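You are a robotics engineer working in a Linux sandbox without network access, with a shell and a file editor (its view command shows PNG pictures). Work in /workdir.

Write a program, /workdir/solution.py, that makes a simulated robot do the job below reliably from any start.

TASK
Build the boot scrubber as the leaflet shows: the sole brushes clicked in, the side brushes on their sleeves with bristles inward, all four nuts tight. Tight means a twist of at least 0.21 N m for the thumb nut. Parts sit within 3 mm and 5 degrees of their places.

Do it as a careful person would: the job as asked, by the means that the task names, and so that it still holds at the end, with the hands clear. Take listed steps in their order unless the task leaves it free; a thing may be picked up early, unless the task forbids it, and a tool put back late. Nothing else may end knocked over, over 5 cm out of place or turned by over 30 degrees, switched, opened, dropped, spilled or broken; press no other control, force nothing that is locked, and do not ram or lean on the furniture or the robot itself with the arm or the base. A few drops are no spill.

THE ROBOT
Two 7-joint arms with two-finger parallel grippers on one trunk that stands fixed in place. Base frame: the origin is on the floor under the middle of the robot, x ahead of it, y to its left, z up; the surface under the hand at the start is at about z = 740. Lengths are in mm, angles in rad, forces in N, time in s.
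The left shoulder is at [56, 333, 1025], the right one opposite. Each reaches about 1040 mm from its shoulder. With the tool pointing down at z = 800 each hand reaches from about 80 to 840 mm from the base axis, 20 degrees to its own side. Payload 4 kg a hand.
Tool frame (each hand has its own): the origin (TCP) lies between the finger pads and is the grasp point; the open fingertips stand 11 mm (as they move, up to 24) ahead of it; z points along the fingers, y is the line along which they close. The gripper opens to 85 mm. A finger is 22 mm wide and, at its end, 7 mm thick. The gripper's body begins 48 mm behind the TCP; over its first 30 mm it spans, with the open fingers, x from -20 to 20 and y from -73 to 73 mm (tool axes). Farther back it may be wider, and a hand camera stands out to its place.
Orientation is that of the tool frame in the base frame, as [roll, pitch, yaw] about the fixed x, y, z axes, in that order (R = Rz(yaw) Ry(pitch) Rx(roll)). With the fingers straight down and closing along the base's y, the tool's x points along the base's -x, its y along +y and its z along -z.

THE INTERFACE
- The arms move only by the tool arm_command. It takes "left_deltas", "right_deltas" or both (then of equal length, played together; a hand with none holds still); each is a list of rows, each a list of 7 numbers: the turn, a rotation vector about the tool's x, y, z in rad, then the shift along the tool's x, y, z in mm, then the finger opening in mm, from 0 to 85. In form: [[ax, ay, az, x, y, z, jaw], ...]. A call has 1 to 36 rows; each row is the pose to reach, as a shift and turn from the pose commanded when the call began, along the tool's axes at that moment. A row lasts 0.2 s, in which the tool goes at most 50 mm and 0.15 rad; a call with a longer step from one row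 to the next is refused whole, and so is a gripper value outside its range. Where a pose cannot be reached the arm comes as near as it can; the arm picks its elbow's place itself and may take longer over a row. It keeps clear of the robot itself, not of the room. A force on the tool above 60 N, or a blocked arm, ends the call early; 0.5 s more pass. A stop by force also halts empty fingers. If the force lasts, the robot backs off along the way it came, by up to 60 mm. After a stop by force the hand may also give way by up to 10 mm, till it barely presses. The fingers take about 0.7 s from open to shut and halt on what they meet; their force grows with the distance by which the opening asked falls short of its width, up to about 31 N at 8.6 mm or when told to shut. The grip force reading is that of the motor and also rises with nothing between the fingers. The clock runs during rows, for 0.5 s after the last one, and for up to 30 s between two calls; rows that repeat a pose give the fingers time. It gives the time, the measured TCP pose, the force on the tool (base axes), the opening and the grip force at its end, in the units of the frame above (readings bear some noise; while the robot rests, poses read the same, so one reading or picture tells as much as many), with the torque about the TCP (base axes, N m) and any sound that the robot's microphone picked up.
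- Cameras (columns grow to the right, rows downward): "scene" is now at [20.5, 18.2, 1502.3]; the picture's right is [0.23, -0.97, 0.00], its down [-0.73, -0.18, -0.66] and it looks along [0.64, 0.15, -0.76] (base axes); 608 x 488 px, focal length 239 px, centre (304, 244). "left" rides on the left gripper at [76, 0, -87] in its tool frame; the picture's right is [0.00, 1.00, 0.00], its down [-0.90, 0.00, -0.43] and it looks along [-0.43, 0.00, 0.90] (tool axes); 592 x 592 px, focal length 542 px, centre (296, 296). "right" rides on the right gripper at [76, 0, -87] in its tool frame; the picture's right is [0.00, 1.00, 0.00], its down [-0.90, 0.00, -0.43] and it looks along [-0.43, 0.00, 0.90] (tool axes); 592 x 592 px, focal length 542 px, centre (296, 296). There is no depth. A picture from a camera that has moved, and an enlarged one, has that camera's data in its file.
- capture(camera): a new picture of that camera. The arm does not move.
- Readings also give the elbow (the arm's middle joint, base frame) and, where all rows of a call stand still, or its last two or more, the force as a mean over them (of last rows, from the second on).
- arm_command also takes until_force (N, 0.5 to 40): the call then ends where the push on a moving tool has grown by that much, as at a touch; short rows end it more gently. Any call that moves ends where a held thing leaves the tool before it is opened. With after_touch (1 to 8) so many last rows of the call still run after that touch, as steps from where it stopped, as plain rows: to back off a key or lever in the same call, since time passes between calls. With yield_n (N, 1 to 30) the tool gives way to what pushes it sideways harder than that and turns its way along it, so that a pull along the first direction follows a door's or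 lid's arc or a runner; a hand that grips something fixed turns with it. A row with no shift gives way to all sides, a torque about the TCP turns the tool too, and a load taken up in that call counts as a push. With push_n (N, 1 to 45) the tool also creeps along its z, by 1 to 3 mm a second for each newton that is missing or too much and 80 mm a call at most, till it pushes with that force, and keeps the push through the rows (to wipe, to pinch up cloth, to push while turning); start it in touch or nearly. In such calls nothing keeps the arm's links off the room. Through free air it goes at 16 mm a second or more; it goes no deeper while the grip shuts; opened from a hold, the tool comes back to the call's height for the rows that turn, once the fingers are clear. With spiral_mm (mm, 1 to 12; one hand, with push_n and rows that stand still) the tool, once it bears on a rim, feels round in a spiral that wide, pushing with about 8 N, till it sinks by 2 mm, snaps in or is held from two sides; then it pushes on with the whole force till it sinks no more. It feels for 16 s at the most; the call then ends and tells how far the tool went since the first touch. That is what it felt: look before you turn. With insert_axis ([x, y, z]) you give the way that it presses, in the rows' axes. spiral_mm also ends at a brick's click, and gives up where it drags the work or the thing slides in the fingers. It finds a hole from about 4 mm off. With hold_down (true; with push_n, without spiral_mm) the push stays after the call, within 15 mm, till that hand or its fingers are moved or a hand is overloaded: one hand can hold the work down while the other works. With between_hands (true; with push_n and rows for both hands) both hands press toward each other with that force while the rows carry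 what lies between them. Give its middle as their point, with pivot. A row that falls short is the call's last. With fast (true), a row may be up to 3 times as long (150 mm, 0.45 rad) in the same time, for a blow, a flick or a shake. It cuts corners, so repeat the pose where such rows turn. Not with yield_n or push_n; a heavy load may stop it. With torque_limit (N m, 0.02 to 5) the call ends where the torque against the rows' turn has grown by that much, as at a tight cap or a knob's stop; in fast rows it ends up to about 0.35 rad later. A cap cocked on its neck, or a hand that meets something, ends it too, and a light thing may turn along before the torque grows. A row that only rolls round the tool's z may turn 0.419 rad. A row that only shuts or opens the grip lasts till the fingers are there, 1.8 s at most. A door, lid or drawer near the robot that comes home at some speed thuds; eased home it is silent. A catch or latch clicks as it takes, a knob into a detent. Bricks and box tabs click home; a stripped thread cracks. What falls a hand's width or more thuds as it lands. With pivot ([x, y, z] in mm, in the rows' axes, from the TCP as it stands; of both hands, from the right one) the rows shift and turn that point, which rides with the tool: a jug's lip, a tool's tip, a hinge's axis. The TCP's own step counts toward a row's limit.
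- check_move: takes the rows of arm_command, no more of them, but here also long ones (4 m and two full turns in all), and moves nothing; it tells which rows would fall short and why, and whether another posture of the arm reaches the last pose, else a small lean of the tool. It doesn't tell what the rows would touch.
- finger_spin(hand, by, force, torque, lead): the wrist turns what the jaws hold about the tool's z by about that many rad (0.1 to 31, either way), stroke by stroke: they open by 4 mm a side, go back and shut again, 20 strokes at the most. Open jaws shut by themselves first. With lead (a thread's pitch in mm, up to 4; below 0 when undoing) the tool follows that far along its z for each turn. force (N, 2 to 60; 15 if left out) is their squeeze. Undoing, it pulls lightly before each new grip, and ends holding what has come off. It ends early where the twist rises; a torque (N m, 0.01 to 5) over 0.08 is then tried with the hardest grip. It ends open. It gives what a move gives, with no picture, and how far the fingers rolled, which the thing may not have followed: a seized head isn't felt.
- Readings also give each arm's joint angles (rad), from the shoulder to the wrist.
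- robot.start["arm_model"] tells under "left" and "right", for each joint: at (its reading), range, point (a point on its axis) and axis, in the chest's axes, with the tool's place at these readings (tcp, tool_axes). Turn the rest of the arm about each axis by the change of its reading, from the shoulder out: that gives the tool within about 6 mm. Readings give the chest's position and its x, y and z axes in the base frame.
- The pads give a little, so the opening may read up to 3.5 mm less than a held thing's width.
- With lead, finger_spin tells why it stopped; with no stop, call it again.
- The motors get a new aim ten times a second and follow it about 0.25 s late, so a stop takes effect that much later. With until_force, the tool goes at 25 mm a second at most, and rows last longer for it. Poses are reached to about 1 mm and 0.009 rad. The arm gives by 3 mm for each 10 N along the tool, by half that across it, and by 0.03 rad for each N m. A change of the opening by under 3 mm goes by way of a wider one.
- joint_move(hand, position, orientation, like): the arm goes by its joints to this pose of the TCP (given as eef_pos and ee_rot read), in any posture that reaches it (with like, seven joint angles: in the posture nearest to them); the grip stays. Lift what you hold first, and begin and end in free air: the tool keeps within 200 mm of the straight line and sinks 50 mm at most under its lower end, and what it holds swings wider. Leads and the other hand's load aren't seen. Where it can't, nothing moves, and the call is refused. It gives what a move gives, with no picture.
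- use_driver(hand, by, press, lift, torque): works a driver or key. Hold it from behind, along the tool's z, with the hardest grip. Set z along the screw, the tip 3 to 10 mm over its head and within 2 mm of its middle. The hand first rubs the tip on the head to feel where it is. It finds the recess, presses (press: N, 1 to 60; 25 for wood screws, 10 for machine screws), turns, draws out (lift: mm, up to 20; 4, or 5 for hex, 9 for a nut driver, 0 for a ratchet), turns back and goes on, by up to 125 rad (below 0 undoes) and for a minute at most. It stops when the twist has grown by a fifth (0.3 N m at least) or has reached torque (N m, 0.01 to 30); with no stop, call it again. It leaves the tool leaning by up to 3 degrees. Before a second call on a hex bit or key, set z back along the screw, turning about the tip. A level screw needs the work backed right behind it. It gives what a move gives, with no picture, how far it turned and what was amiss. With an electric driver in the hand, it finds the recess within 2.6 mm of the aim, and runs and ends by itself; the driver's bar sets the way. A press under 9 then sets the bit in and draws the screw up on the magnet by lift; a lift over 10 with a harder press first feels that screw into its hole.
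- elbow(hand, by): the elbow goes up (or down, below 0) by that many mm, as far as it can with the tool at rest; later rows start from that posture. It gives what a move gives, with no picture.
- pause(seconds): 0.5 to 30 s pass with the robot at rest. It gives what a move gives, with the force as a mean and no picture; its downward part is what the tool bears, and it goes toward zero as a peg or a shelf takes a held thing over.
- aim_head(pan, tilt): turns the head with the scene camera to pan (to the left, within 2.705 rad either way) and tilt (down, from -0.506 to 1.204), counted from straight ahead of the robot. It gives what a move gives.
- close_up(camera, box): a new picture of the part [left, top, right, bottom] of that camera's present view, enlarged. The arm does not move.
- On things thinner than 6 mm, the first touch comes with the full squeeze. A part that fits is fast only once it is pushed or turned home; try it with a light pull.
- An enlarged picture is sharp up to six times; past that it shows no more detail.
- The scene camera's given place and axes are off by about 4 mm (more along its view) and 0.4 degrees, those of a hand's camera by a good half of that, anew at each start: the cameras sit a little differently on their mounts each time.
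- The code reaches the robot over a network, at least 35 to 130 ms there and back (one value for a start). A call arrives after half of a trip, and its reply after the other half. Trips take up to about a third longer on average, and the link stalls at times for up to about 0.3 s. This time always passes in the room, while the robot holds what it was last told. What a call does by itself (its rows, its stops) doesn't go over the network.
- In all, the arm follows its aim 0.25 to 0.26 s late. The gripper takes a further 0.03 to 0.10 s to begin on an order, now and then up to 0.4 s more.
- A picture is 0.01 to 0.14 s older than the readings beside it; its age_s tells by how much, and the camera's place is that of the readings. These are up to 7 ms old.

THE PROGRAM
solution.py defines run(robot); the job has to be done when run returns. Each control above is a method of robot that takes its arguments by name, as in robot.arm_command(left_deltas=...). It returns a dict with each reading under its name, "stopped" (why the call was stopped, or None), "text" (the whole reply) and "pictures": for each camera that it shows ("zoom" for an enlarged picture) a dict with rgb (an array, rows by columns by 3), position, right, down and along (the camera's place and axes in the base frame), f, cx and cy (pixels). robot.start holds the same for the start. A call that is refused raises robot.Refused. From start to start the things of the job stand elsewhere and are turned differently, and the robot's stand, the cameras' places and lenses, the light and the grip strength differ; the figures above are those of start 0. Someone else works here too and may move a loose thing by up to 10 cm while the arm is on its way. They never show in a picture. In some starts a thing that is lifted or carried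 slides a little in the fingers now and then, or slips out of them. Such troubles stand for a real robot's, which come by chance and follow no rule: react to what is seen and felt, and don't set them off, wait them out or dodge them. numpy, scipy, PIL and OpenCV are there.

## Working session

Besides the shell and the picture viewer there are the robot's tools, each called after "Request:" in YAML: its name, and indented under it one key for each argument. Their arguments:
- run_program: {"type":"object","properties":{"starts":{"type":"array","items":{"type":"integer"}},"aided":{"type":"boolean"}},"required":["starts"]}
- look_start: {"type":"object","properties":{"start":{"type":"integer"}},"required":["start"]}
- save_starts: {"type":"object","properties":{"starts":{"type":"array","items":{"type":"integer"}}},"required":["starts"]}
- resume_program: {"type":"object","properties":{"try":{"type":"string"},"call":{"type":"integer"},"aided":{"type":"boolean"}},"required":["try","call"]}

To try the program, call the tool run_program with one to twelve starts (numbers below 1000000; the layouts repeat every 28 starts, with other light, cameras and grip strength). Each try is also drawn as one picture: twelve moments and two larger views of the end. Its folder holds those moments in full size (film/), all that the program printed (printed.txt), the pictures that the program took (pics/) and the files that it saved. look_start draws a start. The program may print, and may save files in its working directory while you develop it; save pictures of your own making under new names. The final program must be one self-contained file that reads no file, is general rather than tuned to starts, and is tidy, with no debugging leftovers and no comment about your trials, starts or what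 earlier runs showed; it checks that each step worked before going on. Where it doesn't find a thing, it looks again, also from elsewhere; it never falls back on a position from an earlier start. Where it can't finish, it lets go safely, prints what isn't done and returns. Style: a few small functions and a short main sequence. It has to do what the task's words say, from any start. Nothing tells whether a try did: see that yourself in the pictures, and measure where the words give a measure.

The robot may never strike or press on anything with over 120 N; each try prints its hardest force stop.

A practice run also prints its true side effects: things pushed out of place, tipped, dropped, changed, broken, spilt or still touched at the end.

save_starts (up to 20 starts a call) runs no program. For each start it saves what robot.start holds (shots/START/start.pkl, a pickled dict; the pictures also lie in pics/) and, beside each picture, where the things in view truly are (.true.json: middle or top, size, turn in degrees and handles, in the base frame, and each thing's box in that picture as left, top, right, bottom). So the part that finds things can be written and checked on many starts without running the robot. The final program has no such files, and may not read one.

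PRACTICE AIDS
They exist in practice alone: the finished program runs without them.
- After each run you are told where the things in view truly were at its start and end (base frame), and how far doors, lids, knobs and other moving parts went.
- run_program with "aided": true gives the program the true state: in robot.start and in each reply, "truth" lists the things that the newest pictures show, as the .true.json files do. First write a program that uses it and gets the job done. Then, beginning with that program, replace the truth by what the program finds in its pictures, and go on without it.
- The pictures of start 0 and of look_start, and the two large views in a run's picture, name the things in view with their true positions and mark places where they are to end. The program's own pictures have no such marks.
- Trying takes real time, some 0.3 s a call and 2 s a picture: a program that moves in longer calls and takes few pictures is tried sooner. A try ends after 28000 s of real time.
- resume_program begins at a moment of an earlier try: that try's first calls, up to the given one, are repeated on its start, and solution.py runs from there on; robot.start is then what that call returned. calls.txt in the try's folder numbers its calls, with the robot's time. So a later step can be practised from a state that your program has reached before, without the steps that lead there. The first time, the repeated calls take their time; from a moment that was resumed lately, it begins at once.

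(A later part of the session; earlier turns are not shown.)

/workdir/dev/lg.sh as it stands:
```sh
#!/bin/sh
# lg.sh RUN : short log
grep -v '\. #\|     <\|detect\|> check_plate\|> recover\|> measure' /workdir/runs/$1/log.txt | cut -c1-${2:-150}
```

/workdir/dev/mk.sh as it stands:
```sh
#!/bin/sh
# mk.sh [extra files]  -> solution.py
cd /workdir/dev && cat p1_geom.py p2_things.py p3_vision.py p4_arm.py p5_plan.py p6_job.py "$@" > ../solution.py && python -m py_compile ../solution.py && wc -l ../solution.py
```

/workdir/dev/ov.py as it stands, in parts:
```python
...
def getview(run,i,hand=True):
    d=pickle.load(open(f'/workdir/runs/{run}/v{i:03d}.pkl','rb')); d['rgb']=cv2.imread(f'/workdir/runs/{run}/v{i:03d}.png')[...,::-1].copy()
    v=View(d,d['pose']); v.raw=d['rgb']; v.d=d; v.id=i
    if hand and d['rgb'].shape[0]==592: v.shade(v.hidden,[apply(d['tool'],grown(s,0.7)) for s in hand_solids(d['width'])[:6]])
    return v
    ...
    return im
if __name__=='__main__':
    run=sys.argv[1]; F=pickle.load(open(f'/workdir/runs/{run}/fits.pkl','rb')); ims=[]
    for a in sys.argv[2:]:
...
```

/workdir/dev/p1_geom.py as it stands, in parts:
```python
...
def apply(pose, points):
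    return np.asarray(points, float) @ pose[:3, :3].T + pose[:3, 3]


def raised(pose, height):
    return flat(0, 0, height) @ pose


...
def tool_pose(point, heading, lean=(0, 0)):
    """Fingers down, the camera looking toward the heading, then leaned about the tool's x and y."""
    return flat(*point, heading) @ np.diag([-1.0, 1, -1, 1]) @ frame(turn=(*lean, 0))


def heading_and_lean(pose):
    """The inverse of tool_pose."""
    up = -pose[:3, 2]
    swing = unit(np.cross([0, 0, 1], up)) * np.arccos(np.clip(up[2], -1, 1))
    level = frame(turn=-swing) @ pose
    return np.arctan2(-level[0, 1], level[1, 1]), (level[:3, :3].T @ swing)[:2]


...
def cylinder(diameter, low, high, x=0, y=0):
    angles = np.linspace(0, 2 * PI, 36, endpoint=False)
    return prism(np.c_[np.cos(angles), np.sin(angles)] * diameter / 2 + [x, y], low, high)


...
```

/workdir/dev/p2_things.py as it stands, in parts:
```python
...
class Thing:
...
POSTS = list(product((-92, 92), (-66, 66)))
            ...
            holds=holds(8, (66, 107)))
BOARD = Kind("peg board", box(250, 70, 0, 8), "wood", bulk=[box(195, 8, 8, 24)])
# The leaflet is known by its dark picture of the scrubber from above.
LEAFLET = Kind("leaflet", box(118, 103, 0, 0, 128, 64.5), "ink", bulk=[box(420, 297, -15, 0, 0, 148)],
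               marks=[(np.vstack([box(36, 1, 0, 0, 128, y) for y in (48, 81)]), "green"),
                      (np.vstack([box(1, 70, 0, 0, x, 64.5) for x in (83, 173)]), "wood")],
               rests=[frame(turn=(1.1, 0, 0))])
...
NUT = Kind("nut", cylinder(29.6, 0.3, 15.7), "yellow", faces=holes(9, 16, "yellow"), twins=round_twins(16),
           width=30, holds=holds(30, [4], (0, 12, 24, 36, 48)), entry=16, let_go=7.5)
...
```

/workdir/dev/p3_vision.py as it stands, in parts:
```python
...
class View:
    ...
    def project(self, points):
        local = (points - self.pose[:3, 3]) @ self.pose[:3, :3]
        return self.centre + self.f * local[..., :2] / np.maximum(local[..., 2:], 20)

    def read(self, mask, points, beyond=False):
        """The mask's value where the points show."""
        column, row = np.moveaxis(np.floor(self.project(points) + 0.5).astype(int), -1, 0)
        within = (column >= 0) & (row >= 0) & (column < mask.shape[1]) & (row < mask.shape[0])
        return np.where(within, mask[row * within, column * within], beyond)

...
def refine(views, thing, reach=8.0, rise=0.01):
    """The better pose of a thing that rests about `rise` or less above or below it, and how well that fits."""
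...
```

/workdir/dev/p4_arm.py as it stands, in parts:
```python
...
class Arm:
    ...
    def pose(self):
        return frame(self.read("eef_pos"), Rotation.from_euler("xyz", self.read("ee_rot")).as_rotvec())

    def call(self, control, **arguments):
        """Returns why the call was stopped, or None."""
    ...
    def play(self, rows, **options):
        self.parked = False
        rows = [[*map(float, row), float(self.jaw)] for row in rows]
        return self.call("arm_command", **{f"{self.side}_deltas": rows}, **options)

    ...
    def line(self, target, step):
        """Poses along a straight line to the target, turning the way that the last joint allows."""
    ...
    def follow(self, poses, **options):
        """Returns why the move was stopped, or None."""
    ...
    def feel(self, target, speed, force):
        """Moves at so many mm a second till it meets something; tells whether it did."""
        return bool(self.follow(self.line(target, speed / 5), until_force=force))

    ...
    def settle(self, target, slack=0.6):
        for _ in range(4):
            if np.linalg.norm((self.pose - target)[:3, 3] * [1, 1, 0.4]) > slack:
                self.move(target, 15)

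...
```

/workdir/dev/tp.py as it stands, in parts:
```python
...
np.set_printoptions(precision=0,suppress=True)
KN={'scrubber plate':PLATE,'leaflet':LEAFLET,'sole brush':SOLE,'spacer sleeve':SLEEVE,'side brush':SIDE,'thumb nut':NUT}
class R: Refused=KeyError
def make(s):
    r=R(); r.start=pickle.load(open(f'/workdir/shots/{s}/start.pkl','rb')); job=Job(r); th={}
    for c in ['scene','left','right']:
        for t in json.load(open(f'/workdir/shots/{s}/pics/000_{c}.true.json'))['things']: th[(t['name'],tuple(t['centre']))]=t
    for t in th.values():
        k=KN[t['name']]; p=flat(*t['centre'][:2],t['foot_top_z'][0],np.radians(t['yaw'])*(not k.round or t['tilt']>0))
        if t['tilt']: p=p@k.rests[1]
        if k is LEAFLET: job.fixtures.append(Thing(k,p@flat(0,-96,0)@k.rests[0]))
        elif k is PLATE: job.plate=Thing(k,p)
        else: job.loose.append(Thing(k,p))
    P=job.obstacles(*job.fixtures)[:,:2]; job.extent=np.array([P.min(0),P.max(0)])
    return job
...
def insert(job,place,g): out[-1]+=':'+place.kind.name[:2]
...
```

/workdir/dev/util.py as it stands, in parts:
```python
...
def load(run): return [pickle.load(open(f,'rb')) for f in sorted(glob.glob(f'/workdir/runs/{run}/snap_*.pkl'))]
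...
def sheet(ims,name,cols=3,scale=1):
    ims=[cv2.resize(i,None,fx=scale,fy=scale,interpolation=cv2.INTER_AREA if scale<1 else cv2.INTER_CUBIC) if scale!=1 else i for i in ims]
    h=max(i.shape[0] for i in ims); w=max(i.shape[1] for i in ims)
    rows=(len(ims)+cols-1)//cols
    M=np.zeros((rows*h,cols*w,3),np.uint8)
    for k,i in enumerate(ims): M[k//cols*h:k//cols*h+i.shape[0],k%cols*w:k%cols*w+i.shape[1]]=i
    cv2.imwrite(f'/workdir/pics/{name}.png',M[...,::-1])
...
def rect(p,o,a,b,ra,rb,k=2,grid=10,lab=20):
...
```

View /workdir/pics/ov0.png

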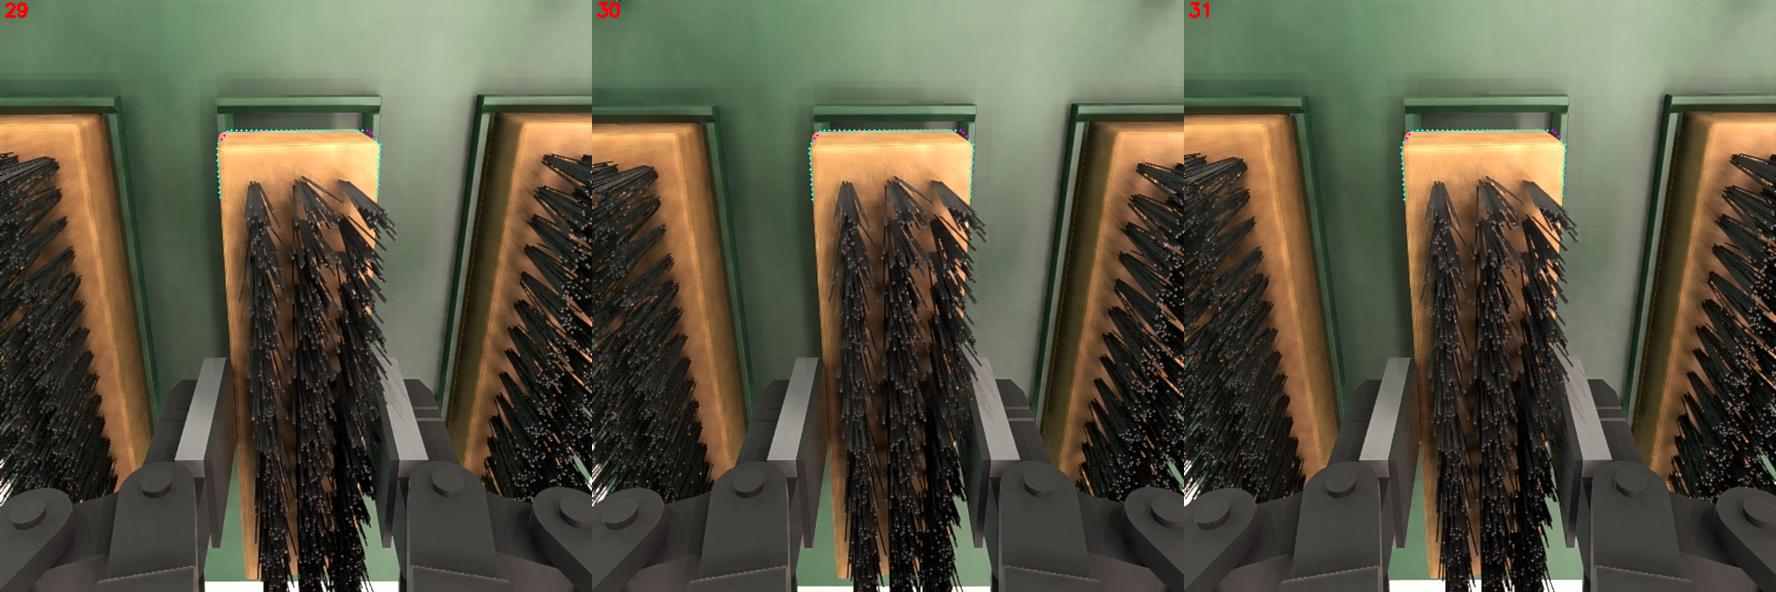

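View /workdir/pics/ov.png

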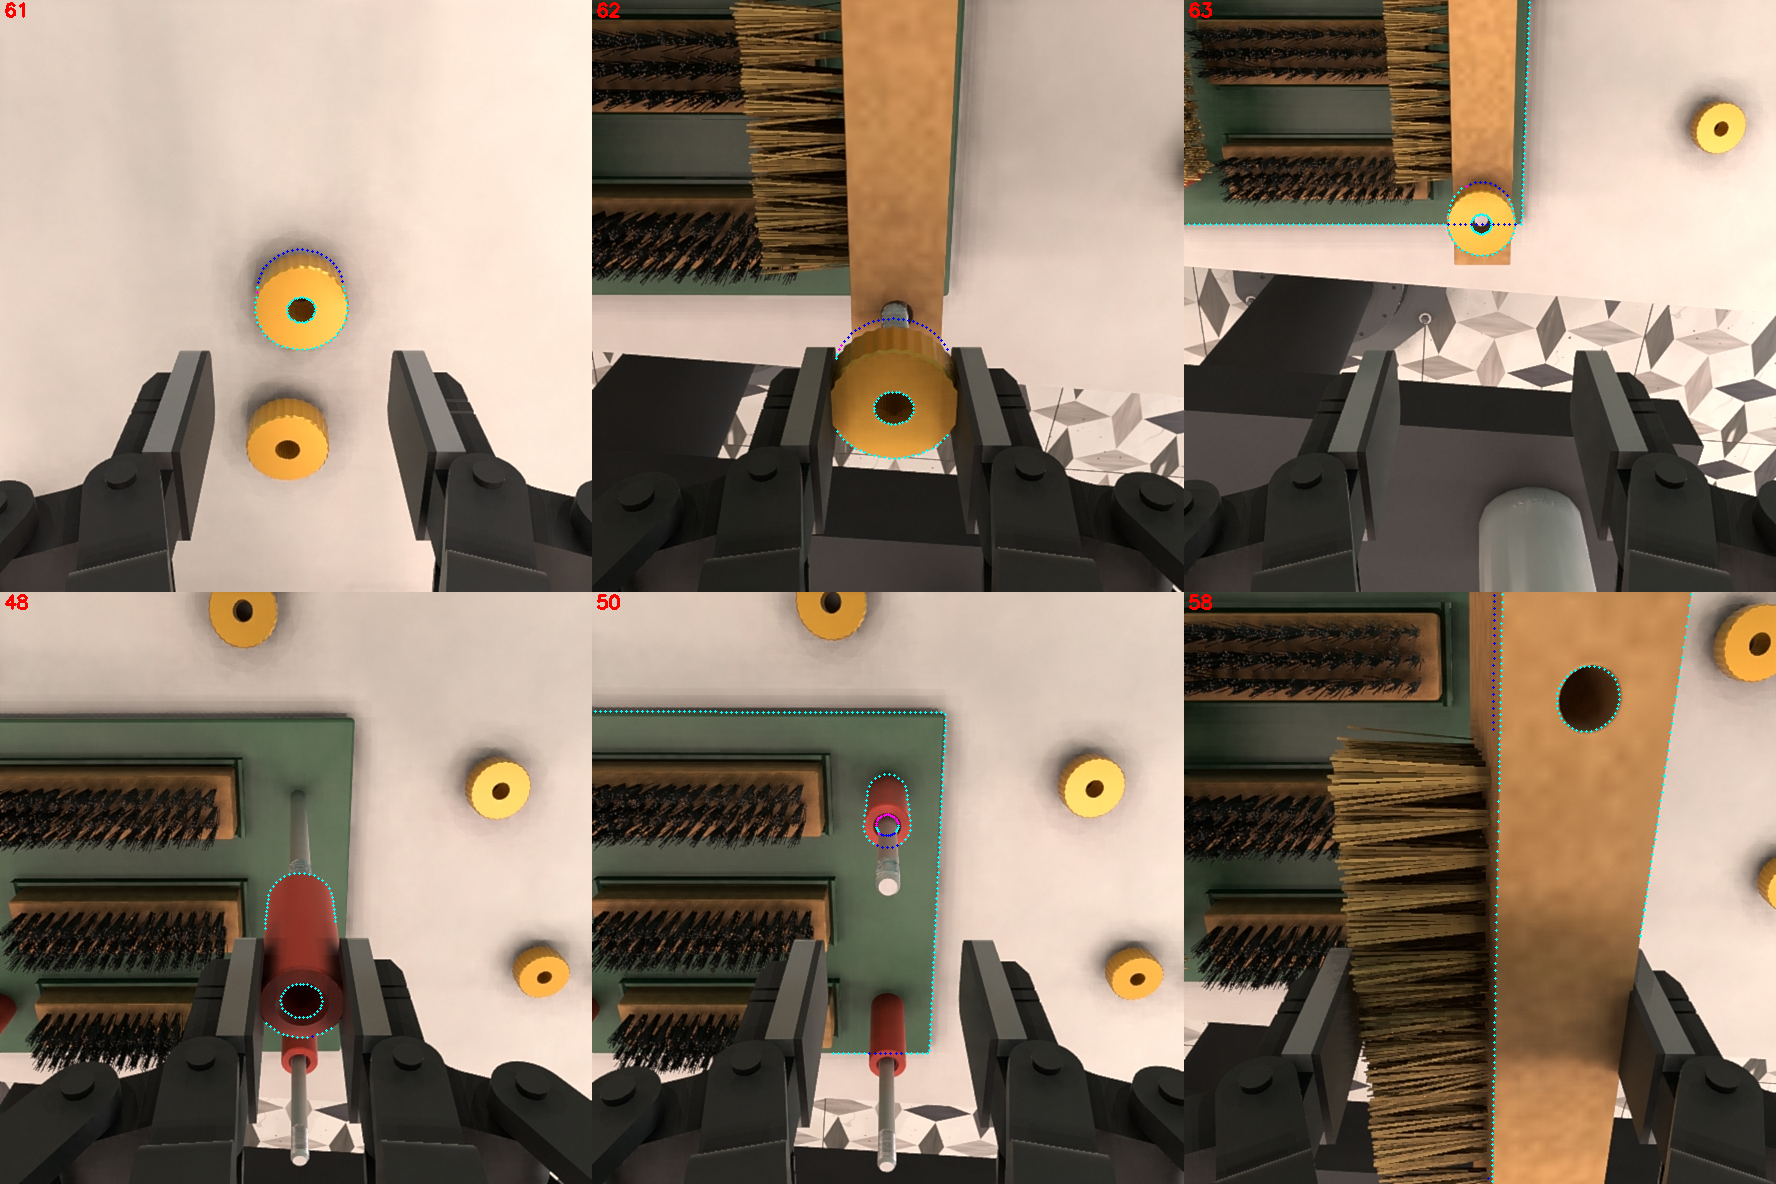

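```bash
cd /workdir && cat > dev/t.py <<'EOF'
import sys; sys.argv=['x']
exec(open('/workdir/dev/ov.py').read().split("if __name__")[0])
run='011_start2'; F=pickle.load(open(f'/workdir/runs/{run}/fits.pkl','rb')); ims=[]
nuts=[(593,-212),(416,-398),(411,-455),(524,-345)]
C=[]
for i in range(3,75):
    v=getview(run,i)
    if v.raw.shape[0]!=592: continue
    for n in nuts:
        p=np.array([*n,748.]); px=v.project(p); d=v.pose[:3,3]-p
        if 40<px.min() and px.max()<550 and not v.read(v.hidden,p) and i<60: C.append((np.degrees(np.arccos(d[2]/np.linalg.norm(d))),np.linalg.norm(d),i,px))
C.sort(key=lambda c:-c[0]/c[1]**.5)
for a,d,i,px in C[:8]:
    v=getview(run,i); r=int(26*540/d); x,y=px.astype(int); im=cv2.resize(cv2.getRectSubPix(v.raw,(2*r,2*r),(float(x),float(y))),(400,400),interpolation=cv2.INTER_CUBIC); cv2.putText(im,f'{i} {a:.0f} {d:.0f}',(4,16),0,.6,(255,0,0),2); ims.append(im)
sheet(ims,'ov',4)
for low in (3,4,5,6):
  for dia in (29.2,29.6,30):
    K=replace(NUT,body=cylinder(dia,low,15.8)); out=[]
    for f in F:
        if f['kind']=='nut' and not f['det'] and f['ids'][0]<78 and (len(f['ids'])==2 or f['ids'][0] in(62,66,70,77)):
            vs=[getview(run,i) for i in f['ids']]; p,s=refine(vs,Thing(K,f['poses'][0]),2,3); out.append(f"{p[2,3]-(740 if len(vs)==2 else f['poses'][0][2,3]):.1f}/{s:.2f}")
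    print(low,dia,*out)
EOF
python dev/t.py
```

```text
3 29.2 -1.5/0.78 -0.4/0.93 0.5/0.81 -1.8/0.89 1.7/0.75 -2.1/0.91 0.9/0.87 -0.5/0.76 -0.6/0.86
3 29.6 -2.0/0.76 -1.5/0.93 -0.1/0.77 -2.7/0.89 1.4/0.73 -3.1/0.93 -0.1/0.88 -1.0/0.73 -1.8/0.88
3 30 -2.5/0.76 -2.6/0.93 -1.0/0.74 -3.9/0.90 1.0/0.73 -4.3/0.93 -1.2/0.86 -1.6/0.73 -3.0/0.88
4 29.2 -1.5/0.78 0.6/0.93 0.5/0.81 -0.8/0.92 1.3/0.77 -1.0/0.90 0.9/0.88 -0.6/0.75 0.1/0.86
4 29.6 -2.1/0.78 -0.4/0.93 -0.2/0.80 -1.9/0.92 1.1/0.75 -1.8/0.95 -0.2/0.86 -1.0/0.74 -0.9/0.86
4 30 -2.7/0.76 -1.4/0.94 -0.9/0.76 -3.0/0.92 0.9/0.74 -2.8/0.94 -1.3/0.88 -1.7/0.73 -2.1/0.87
5 29.2 -1.5/0.78 1.8/0.94 0.5/0.81 0.3/0.93 1.4/0.77 0.4/0.92 0.9/0.89 -0.6/0.78 1.1/0.89
5 29.6 -2.3/0.78 0.8/0.94 -0.1/0.81 -0.8/0.93 1.4/0.76 -0.6/0.93 -0.1/0.88 -1.2/0.75 0.1/0.88
5 30 -2.5/0.77 -0.2/0.94 -0.8/0.73 -1.8/0.93 0.9/0.75 -1.7/0.92 -1.1/0.87 -1.7/0.75 -1.0/0.87
6 29.2 -1.5/0.77 3.2/0.94 0.5/0.82 1.5/0.92 1.4/0.76 1.7/0.90 0.9/0.91 -0.7/0.76 2.3/0.89
6 29.6 -2.4/0.77 2.0/0.94 0.0/0.82 0.4/0.93 1.1/0.76 0.7/0.90 -0.1/0.88 -1.3/0.76 1.3/0.89
6 30 -2.7/0.76 1.1/0.94 -0.5/0.81 -0.6/0.92 0.9/0.74 -0.3/0.90 -1.1/0.89 -1.8/0.75 0.2/0.88
```

View /workdir/pics/ov.png

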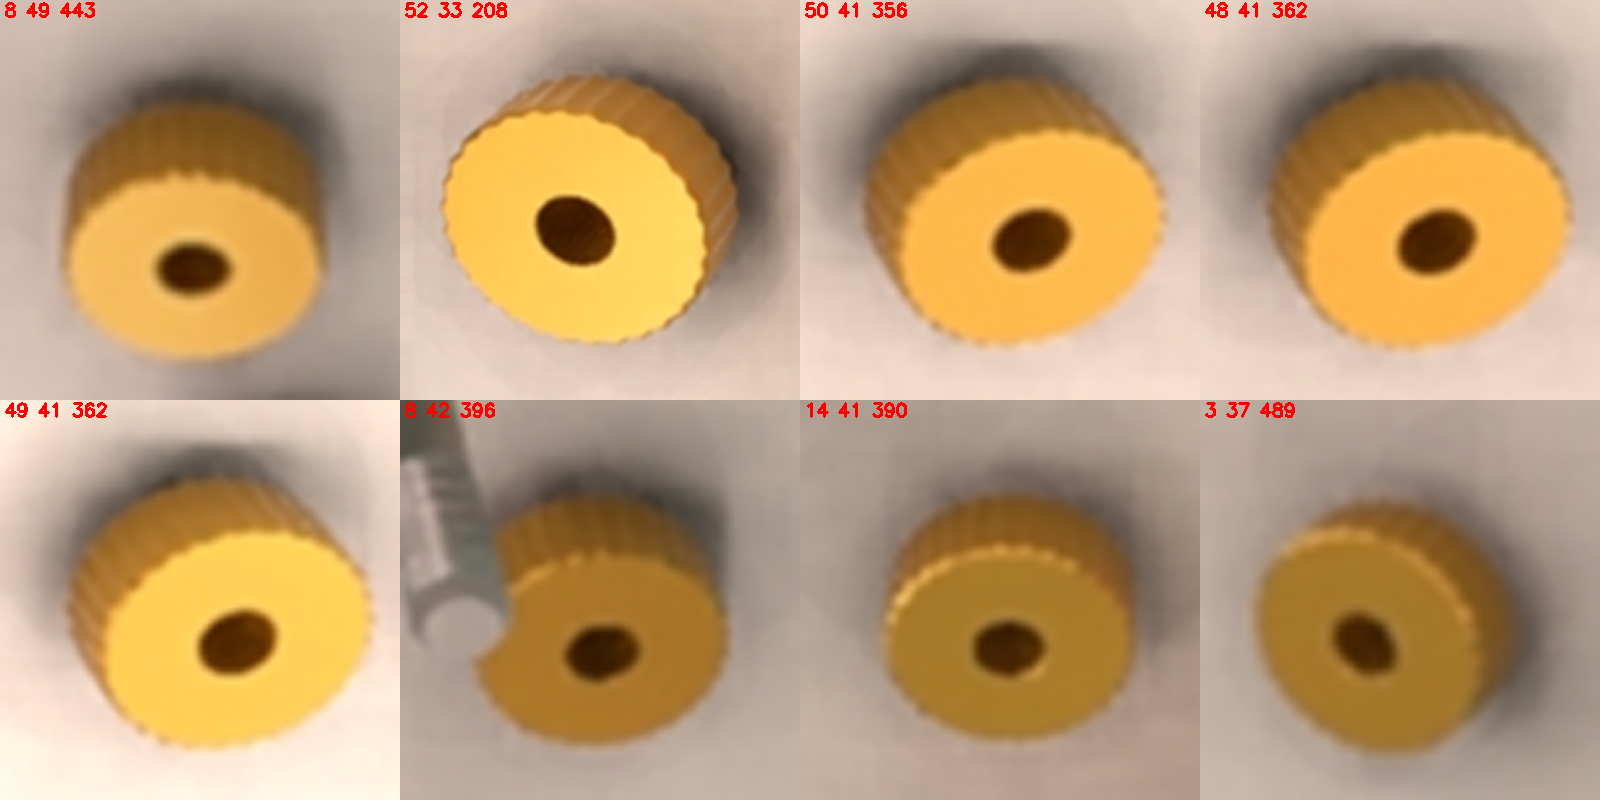

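```bash
cd /workdir && ls -la --time-style=full-iso runs/011_start2 | head -12; ls -la --time-style=full-iso solution.py; du -sh runs/011_start2 runs; df -h . | tail -1; head -5 runs/011_start2/calls.txt | cut -c1-200; ls runs/011_start2/pics | head -3; ls runs/011_start2/pics | wc -l; grep -A3 "finge" runs/011_start2/log.txt | grep finge | sed 's/ q \[[^]]*\]//' | cut -c1-220 | tail -9
```

```text
total 38876
drwxr-xr-x  4 agent agent    4096 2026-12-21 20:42:11.813381183 +0000 .
drwxr-xr-x 17 agent agent    4096 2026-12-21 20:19:15.205331952 +0000 ..
-rw-r--r--  1 agent agent   12695 1970-01-01 00:00:00.000000000 +0000 calls.txt
drwxr-xr-x  2 agent agent    4096 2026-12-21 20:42:11.745381180 +0000 film
-rw-r--r--  1 agent agent 1179049 1970-01-01 00:00:00.000000000 +0000 film.png
-rw-r--r--  1 agent agent   48580 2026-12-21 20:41:41.002265678 +0000 fits.pkl
-rw-r--r--  1 agent agent   61306 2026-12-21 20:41:41.002265678 +0000 log.txt
drwxr-xr-x  2 agent agent   12288 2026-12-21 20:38:18.890424702 +0000 pics
-rw-r--r--  1 agent agent      28 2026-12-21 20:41:37.862415666 +0000 printed.txt
-rw-r--r--  1 agent agent   54414 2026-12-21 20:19:15.213775619 +0000 solution.py
-rw-r--r--  1 agent agent    2269 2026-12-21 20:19:29.964118457 +0000 v001.pkl
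-rw-r--r-- 1 agent agent 54414 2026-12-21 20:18:37.694504233 +0000 solution.py
76M	runs/011_start2
430M	runs
/dev/vda        252G  2.0G   80G   3% /
1 1.1 s pause
2 2.1 s arm_command
3 3.2 s pause
4 9.9 s arm_command
5 10.9 s pause
000_left.json
000_left.png
000_right.json
178
 1034.8  . #565 r finge 0  [494.3 -59.6 875.4] h7.5 l[ 0.7 -0.3] F [-0.1, -0.9, 0.0] w 45.1 fingers rolled: 16.057 strokes: 6
 1094.3  . #566 r finge 0  [492.8 -60.  873.4] h7.2 l[ 0.  -0.3] F [0.6, 0.0, 0.5] w 45.1 fingers rolled: 12.566 strokes: 5
 1158.2  . #567 r finge 0  [494.4 -59.8 872.3] h-176.7 l[-0.   0.7] F [-0.2, -1.0, 0.0] w 45.1 fingers rolled: 9.425 strokes: 6 stopped: the twist at the wrist rose to the torque asked for
 1240.8  . #582 r finge 0  [ 378.7 -255.   874.4] h-45.1 l[ 0.1 -0.5] F [0.6, 0.2, -0.8] w 43.6 fingers rolled: 16.581 strokes: 6
 1300.0  . #583 r finge 0  [ 378.5 -254.5  872.1] h-45.1 l[0.4 0.3] F [0.2, 0.3, -0.6] w 43.6 fingers rolled: 12.566 strokes: 5
 1352.3  . #584 r finge 0  [ 379.2 -254.9  870.4] h41.8 l[-0.3  0.5] F [-0.2, 0.1, -0.6] w 43.6 fingers rolled: 8.744 strokes: 5 stopped: the twist at the wrist rose to the torque asked for
 1428.2  . #593 r finge 0  [ 510.5 -242.8  875.2] h-25.1 l[0.6 0.4] F [-0.1, -0.8, 0.3] w 43.6 fingers rolled: 16.232 strokes: 6
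 1487.4  . #594 r finge 0  [ 510.5 -243.4  872.1] h-15.0 l[0.5 0.3] F [-0.6, -0.4, 0.0] w 43.6 fingers rolled: 12.392 strokes: 5
 1541.8  . #595 r finge 0  [ 510.4 -243.3  871.3] h39.1 l[-0.3  0.7] F [0.0, 0.6, -0.1] w 43.6 fingers rolled: 8.762 strokes: 5 stopped: the twist at the wrist rose to the torque asked for
```

```bash
cd /workdir && for i in 001 002 003 008 014 016 019 022 030 050 060 078 079 080 081 082; do stat -c '%y' runs/011_start2/v$i.png | cut -c12-19 | tr '\n' ' '; done; echo; for i in 001 002 003 008 014 016 019 022 030; do stat -c '%y' runs/011_start0/v$i.png | cut -c12-19 | tr '\n' ' '; done; echo;  for s in 4 7 13 17 20 26; do ls -t --time-style=full-iso -l runs/008_start$s/*.pkl | sed -n '1p;$p' | cut -c45-75 | tr '\n' ' '; echo; done
```

```text
20:19:29 20:19:34 20:19:59 20:20:14 20:20:42 20:20:53 20:21:22 20:21:47 20:22:44 20:25:26 20:26:41 20:28:40 20:28:43 20:31:56 20:35:02 20:38:18 
20:19:25 20:19:29 20:19:54 20:20:10 20:20:35 20:20:45 20:21:15 20:21:38 20:22:29 
19:40:46.356806655 +0000 runs/0 19:39:51.745247428 +0000 runs/0 
19:40:21.704786238 +0000 runs/0 19:39:15.350330072 +0000 runs/0 
19:40:20.457248454 +0000 runs/0 19:39:18.341246233 +0000 runs/0 
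19:40:41.090437130 +0000 runs/0 19:39:44.433247166 +0000 runs/0 
19:40:18.573248387 +0000 runs/0 19:39:15.617246136 +0000 runs/0 
19:40:20.849248468 +0000 runs/0 19:39:16.137246154 +0000 runs/0 
```

```bash
cd /workdir && cat > dev/map.py <<'EOF'
import sys; args=sys.argv[1:]; sys.argv=['x']; __name__='m'
exec(open('/workdir/dev/tp.py').read())
sys.path.insert(0,'/workdir/dev'); from util import sheet
COL={'plate':(0,140,0),'leaflet':(120,120,120),'sole brush':(0,0,0),'sleeve':(220,0,0),'side brush':(170,110,40),'nut':(220,180,0),'peg board':(0,0,255)}
def drawmap(job,label):
    k=.42; im=np.full((int(850*k),int(1400*k),3),255,np.uint8)
    P=lambda p:(int((700-p[1])*k),int((1080-p[0])*k))
    for a in job.arms:
        for r in (690,733): cv2.circle(im,P(a.shoulder),int(r*k),(200,200,255),1)
    for t in [job.plate]+job.fixtures+job.loose:
        for s in ([apply(t.pose,t.kind.bulk[0])] if t.kind is LEAFLET else t.solids): cv2.polylines(im,[cv2.convexHull(np.array([P(p) for p in s]))],True,COL[t.kind.name],1+(t.kind.round and t.pose[2,2]<.5))
    for x,y in POSTS: cv2.circle(im,P(apply(job.plate.pose,(x,y,0))),2,(0,0,0),-1)
    cv2.rectangle(im,P(job.extent[0]),P(job.extent[1]),(220,220,220),1); cv2.putText(im,label,(4,16),0,.6,(255,0,0),2)
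    return im
sheet([drawmap(make(int(s)),s) for s in args],'map',3)
EOF
python dev/map.py 4 19 26 18 21 6 12 22 25
```

```text
(no output)
```

View /workdir/pics/map.png

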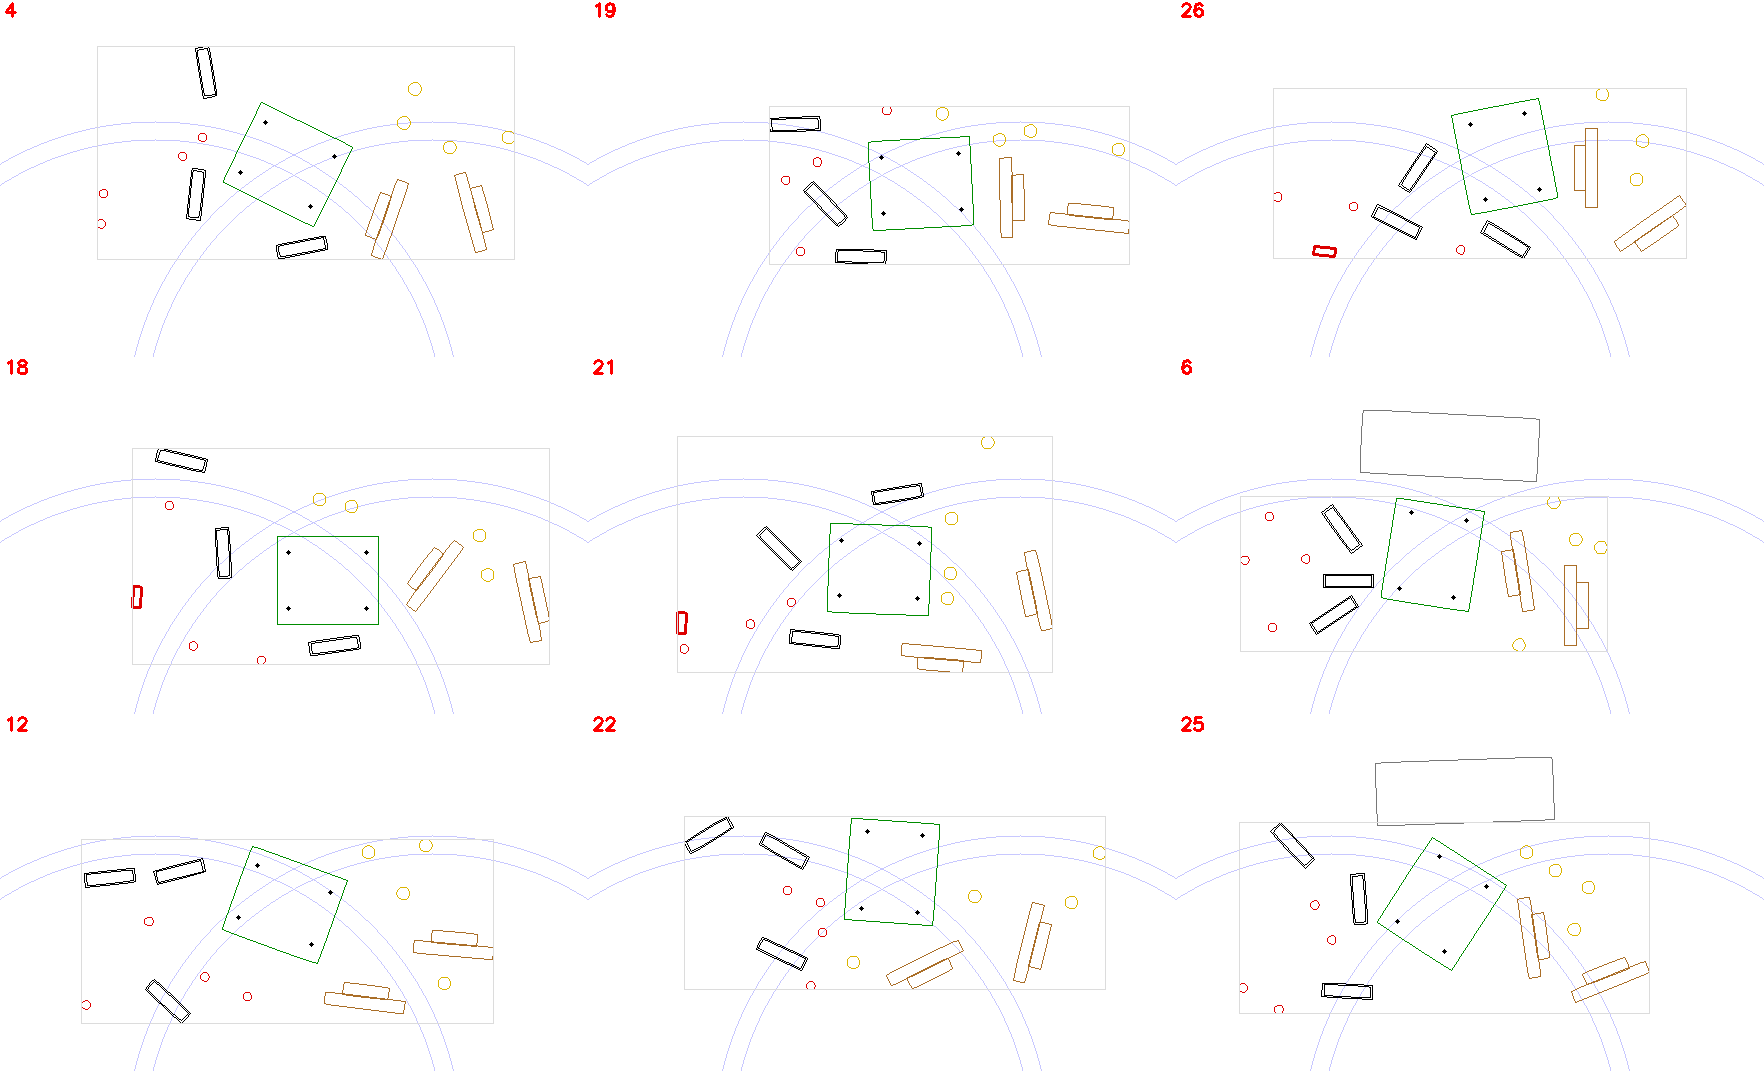

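```bash
cd /workdir && cat > dev/t.py <<'EOF'
import sys,pickle; sys.path.insert(0,'/workdir/dev'); from util import *
ims=[]
for s in range(28):
    p=pickle.load(open(f'/workdir/shots/{s}/start.pkl','rb'))['pictures']['scene']
    p={k:(np.array(v) if isinstance(v,list) else v) for k,v in p.items()}
    im=rect(p,(1200,900,740),(0,-1,0),(-1,0,0),(0,1800),(0,1100),k=.2,grid=0).copy()
    for x in (300,500,1000): cv2.line(im,(0,int((1200-x)*.2)),(8,int((1200-x)*.2)),(255,0,0))
    for y in (-600,0,600): cv2.line(im,(int((900-y)*.2),210),(int((900-y)*.2),220),(255,0,0))
    cv2.putText(im,str(s),(4,16),0,.6,(255,0,0),2); ims.append(im)
sheet(ims,'map',5)
EOF
python dev/t.py
```

```text
(no output)
```

View /workdir/pics/map.png

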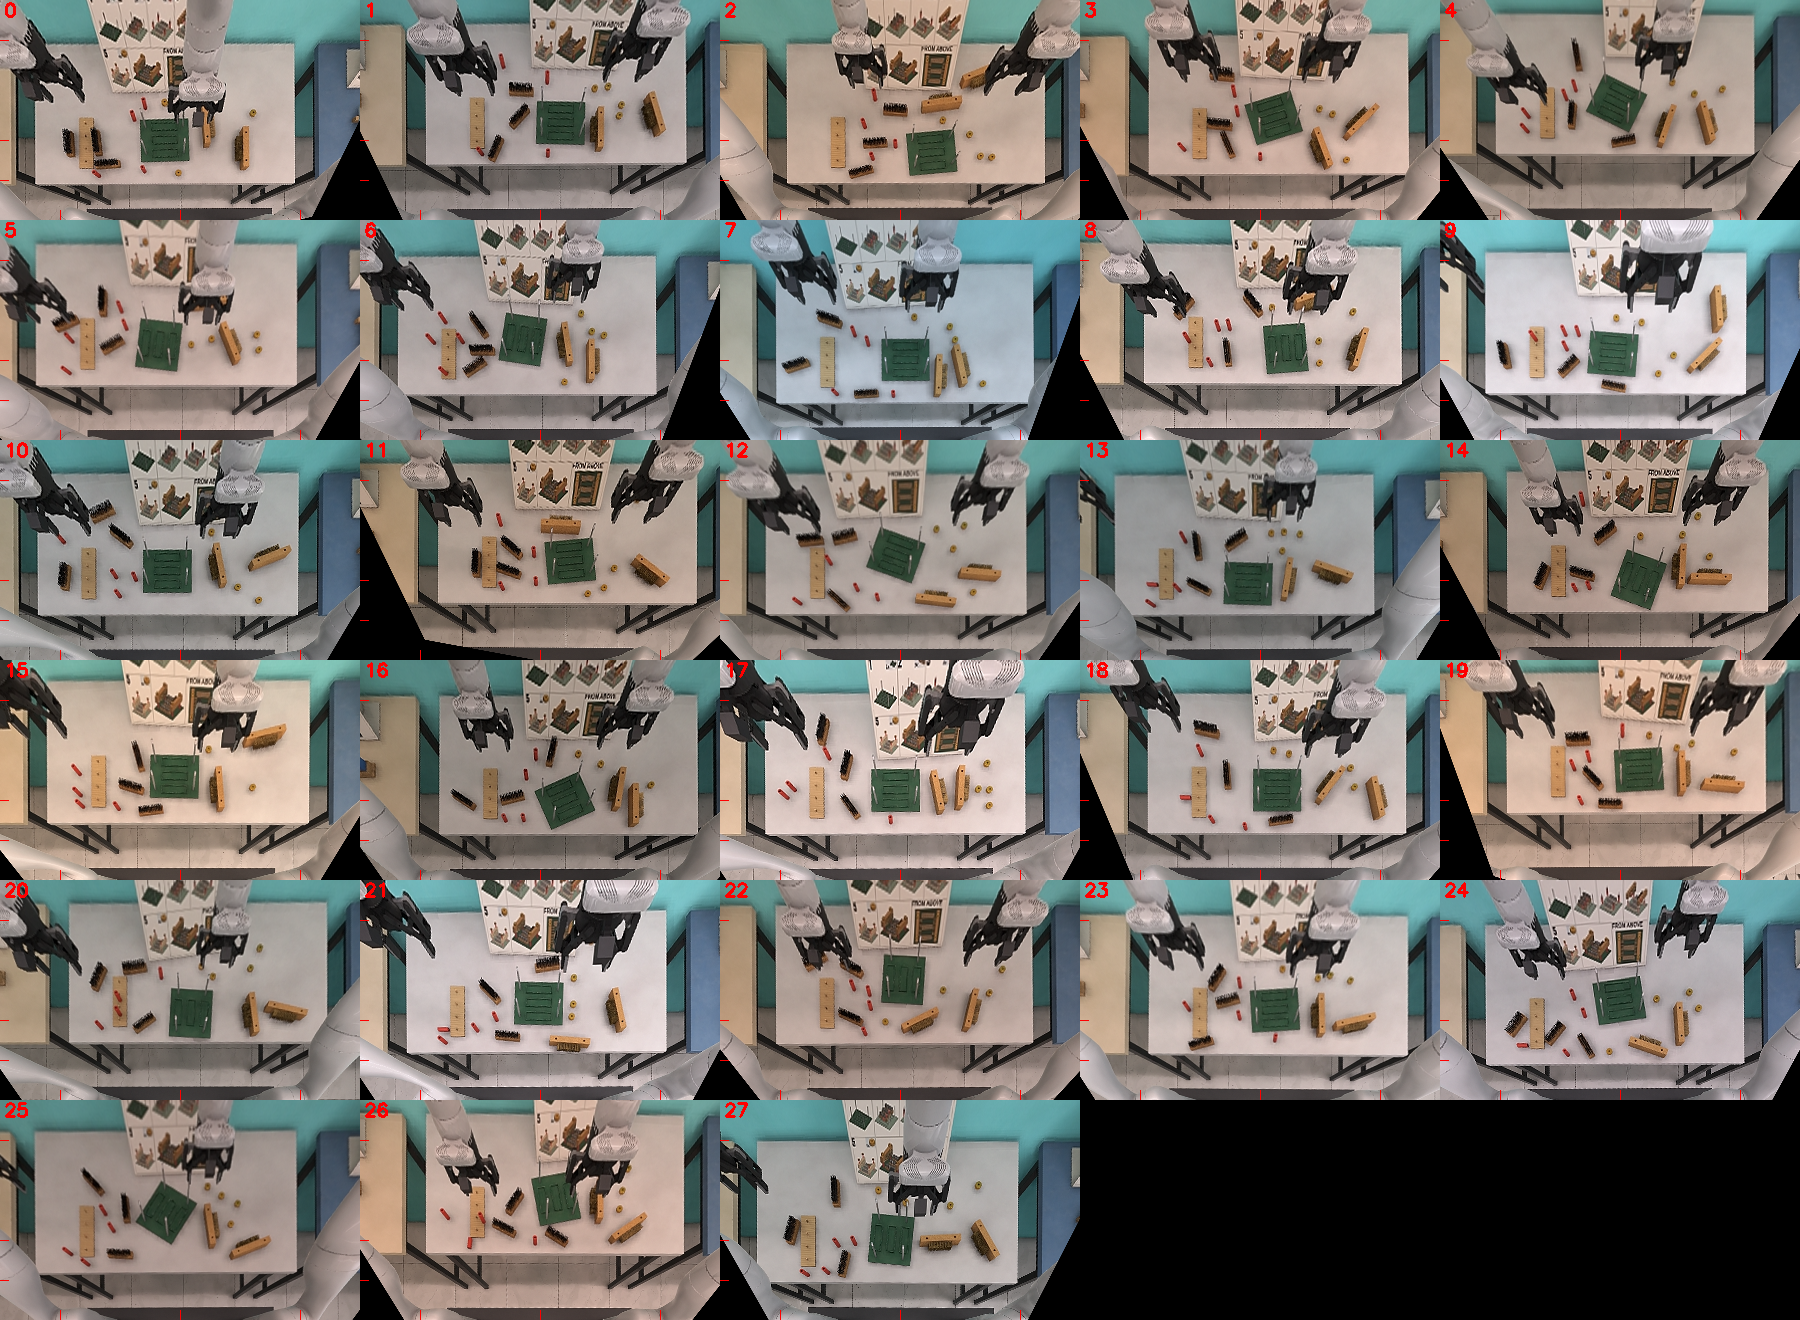

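```bash
cd /workdir
cat > dev/exp.py <<'EOF'

np.set_printoptions(precision=1, suppress=True, linewidth=200)
F=open('log.txt','w')
def P(*a): print(*a,file=F,flush=True)
def mkarm(robot,side,jaw):
    arm=Arm.__new__(Arm); arm.robot=robot; arm.side=side; arm.sign=1 if side=='left' else -1; arm.shoulder=np.array([60,330*arm.sign,1025]); arm.held=None; arm.heard=''; arm.jaw=jaw
    arm.call('pause',seconds=0.5); return arm
def st(arm,tag,ref=0):
    h,l=heading_and_lean(arm.pose)
    P(tag,arm.pose[:3,3]-ref,f'h{np.degrees(h):.1f}',np.degrees(l),'F',arm.read('contact_force'),'T',arm.read('torque'),'w',arm.read('width'),f"t{arm.reply['clock']:.0f}",*[l[:90] for l in arm.reply['text'].split('\n') if l.startswith(('stop','heard','the ','fingers','strokes'))])
EOF
cat > dev/e5.py <<'EOF'
def run(robot):
    arm=mkarm(robot,'right',0); c=np.array([509.2,-243.4,919.3]); h=np.radians(-175)
    for meth in 'YS':
      for off in [(0,0),(1.5,0),(0,-2),(-3,0),(0,3.5)]:
        top=tool_pose(c+[*off,4],h); arm.settle(top,0.5); st(arm,f'{meth} {off} top',c)
        try:
            if meth=='Y':
                arm.follow(arm.line(raised(arm.pose,-14),1.2),until_force=8,yield_n=2); st(arm,'   y',c)
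                if not arm.reply['stopped']: arm.follow(arm.line(raised(arm.pose,-60),5),until_force=8,yield_n=2); st(arm,'   y2',c)
            else:
                arm.feel(raised(arm.pose,-14),6,6); st(arm,'   f',c)
                if arm.reply['stopped']: arm.play([np.zeros(6)]*3,push_n=5,spiral_mm=4); st(arm,'   s',c)
        except Trouble as e: P(e)
        arm.follow(arm.line(raised(arm.pose,c[2]+8-arm.pose[2,3]),8),yield_n=3); st(arm,'   up',c)
EOF
dev/mk.sh exp.py e5.py; sed -n '314,317p' runs/011_start2/calls.txt
```

```text
1106 ../solution.py
314 454.4 s pause
315 455.2 s arm_command
316 456.4 s pause
317 458.9 s arm_command
```

Request:
resume_program:
  try: "011_start2"
  call: 316
  aided: true

```text
start 2: the program ran to its end; ended at 580 s after 65 calls; force stops 0; side effects: scrubber sleeve is still touched; picture: runs/012_start2/film.png
truly, at the start (base frame, mm): scrubber plate middle [436.0, -158.0, 799.0], turned 95.0 degrees; side brush middle [674.0, -198.0, 762.0], turned -82.0 degrees; side brush middle [792.0, -395.0, 762.0], turned 112.0 degrees; spacer sleeve middle [469.0, 23.0, 765.0], turned -150.0 degrees; spacer sleeve middle [408.0, 136.0, 765.0], turned 148.0 degrees; spacer sleeve middle [567.0, 176.0, 765.0], turned 178.0 degrees; spacer sleeve middle [706.0, 125.0, 765.0], turned -129.0 degrees; sole brush middle [338.0, 192.0, 762.0], turned 105.0 degrees; sole brush middle [478.0, 123.0, 762.0], turned 93.0 degrees; sole brush middle [638.0, 23.0, 762.0], turned 86.0 degrees; thumb nut middle [593.0, -212.0, 748.0], turned -48.0 degrees; thumb nut middle [416.0, -398.0, 748.0], turned -24.0 degrees; thumb nut middle [411.0, -455.0, 748.0], turned 60.0 degrees; thumb nut middle [524.0, -345.0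, 748.0], turned -88.0 degrees; leaflet middle [848.0, -41.0, 873.0], turned -91.0 degrees
truly, at the end (base frame, mm): scrubber plate middle [436.0, -158.0, 799.0], turned 95.0 degrees; side brush middle [674.0, -198.0, 762.0], turned -82.0 degrees; side brush middle [792.0, -395.0, 762.0], turned 112.0 degrees; spacer sleeve middle [494.0, -61.0, 774.0], turned -143.0 degrees; spacer sleeve middle [362.0, -72.0, 774.0], turned 106.0 degrees; spacer sleeve middle [379.0, -255.0, 774.0], turned 120.0 degrees; spacer sleeve middle [510.0, -243.0, 896.0], turned -175.0 degrees; sole brush middle [371.0, -164.0, 772.0], turned 95.0 degrees; sole brush middle [436.0, -158.0, 772.0], turned 95.0 degrees; sole brush middle [502.0, -152.0, 773.0], turned 95.0 degrees; thumb nut middle [593.0, -212.0, 748.0], turned -48.0 degrees; thumb nut middle [416.0, -398.0, 748.0], turned -24.0 degrees; thumb nut middle [411.0, -455.0, 748.0], turned 60.0 degrees; thumb nut middle [524.0, -345.0, 748.0], turned -88.0 degrees; leaflet middle [848.0, -41.0, 873.0], turned -91.0 degrees; shoe nozzle middle [590.0, 925.0, 793.0], turned -90.0 degrees
```

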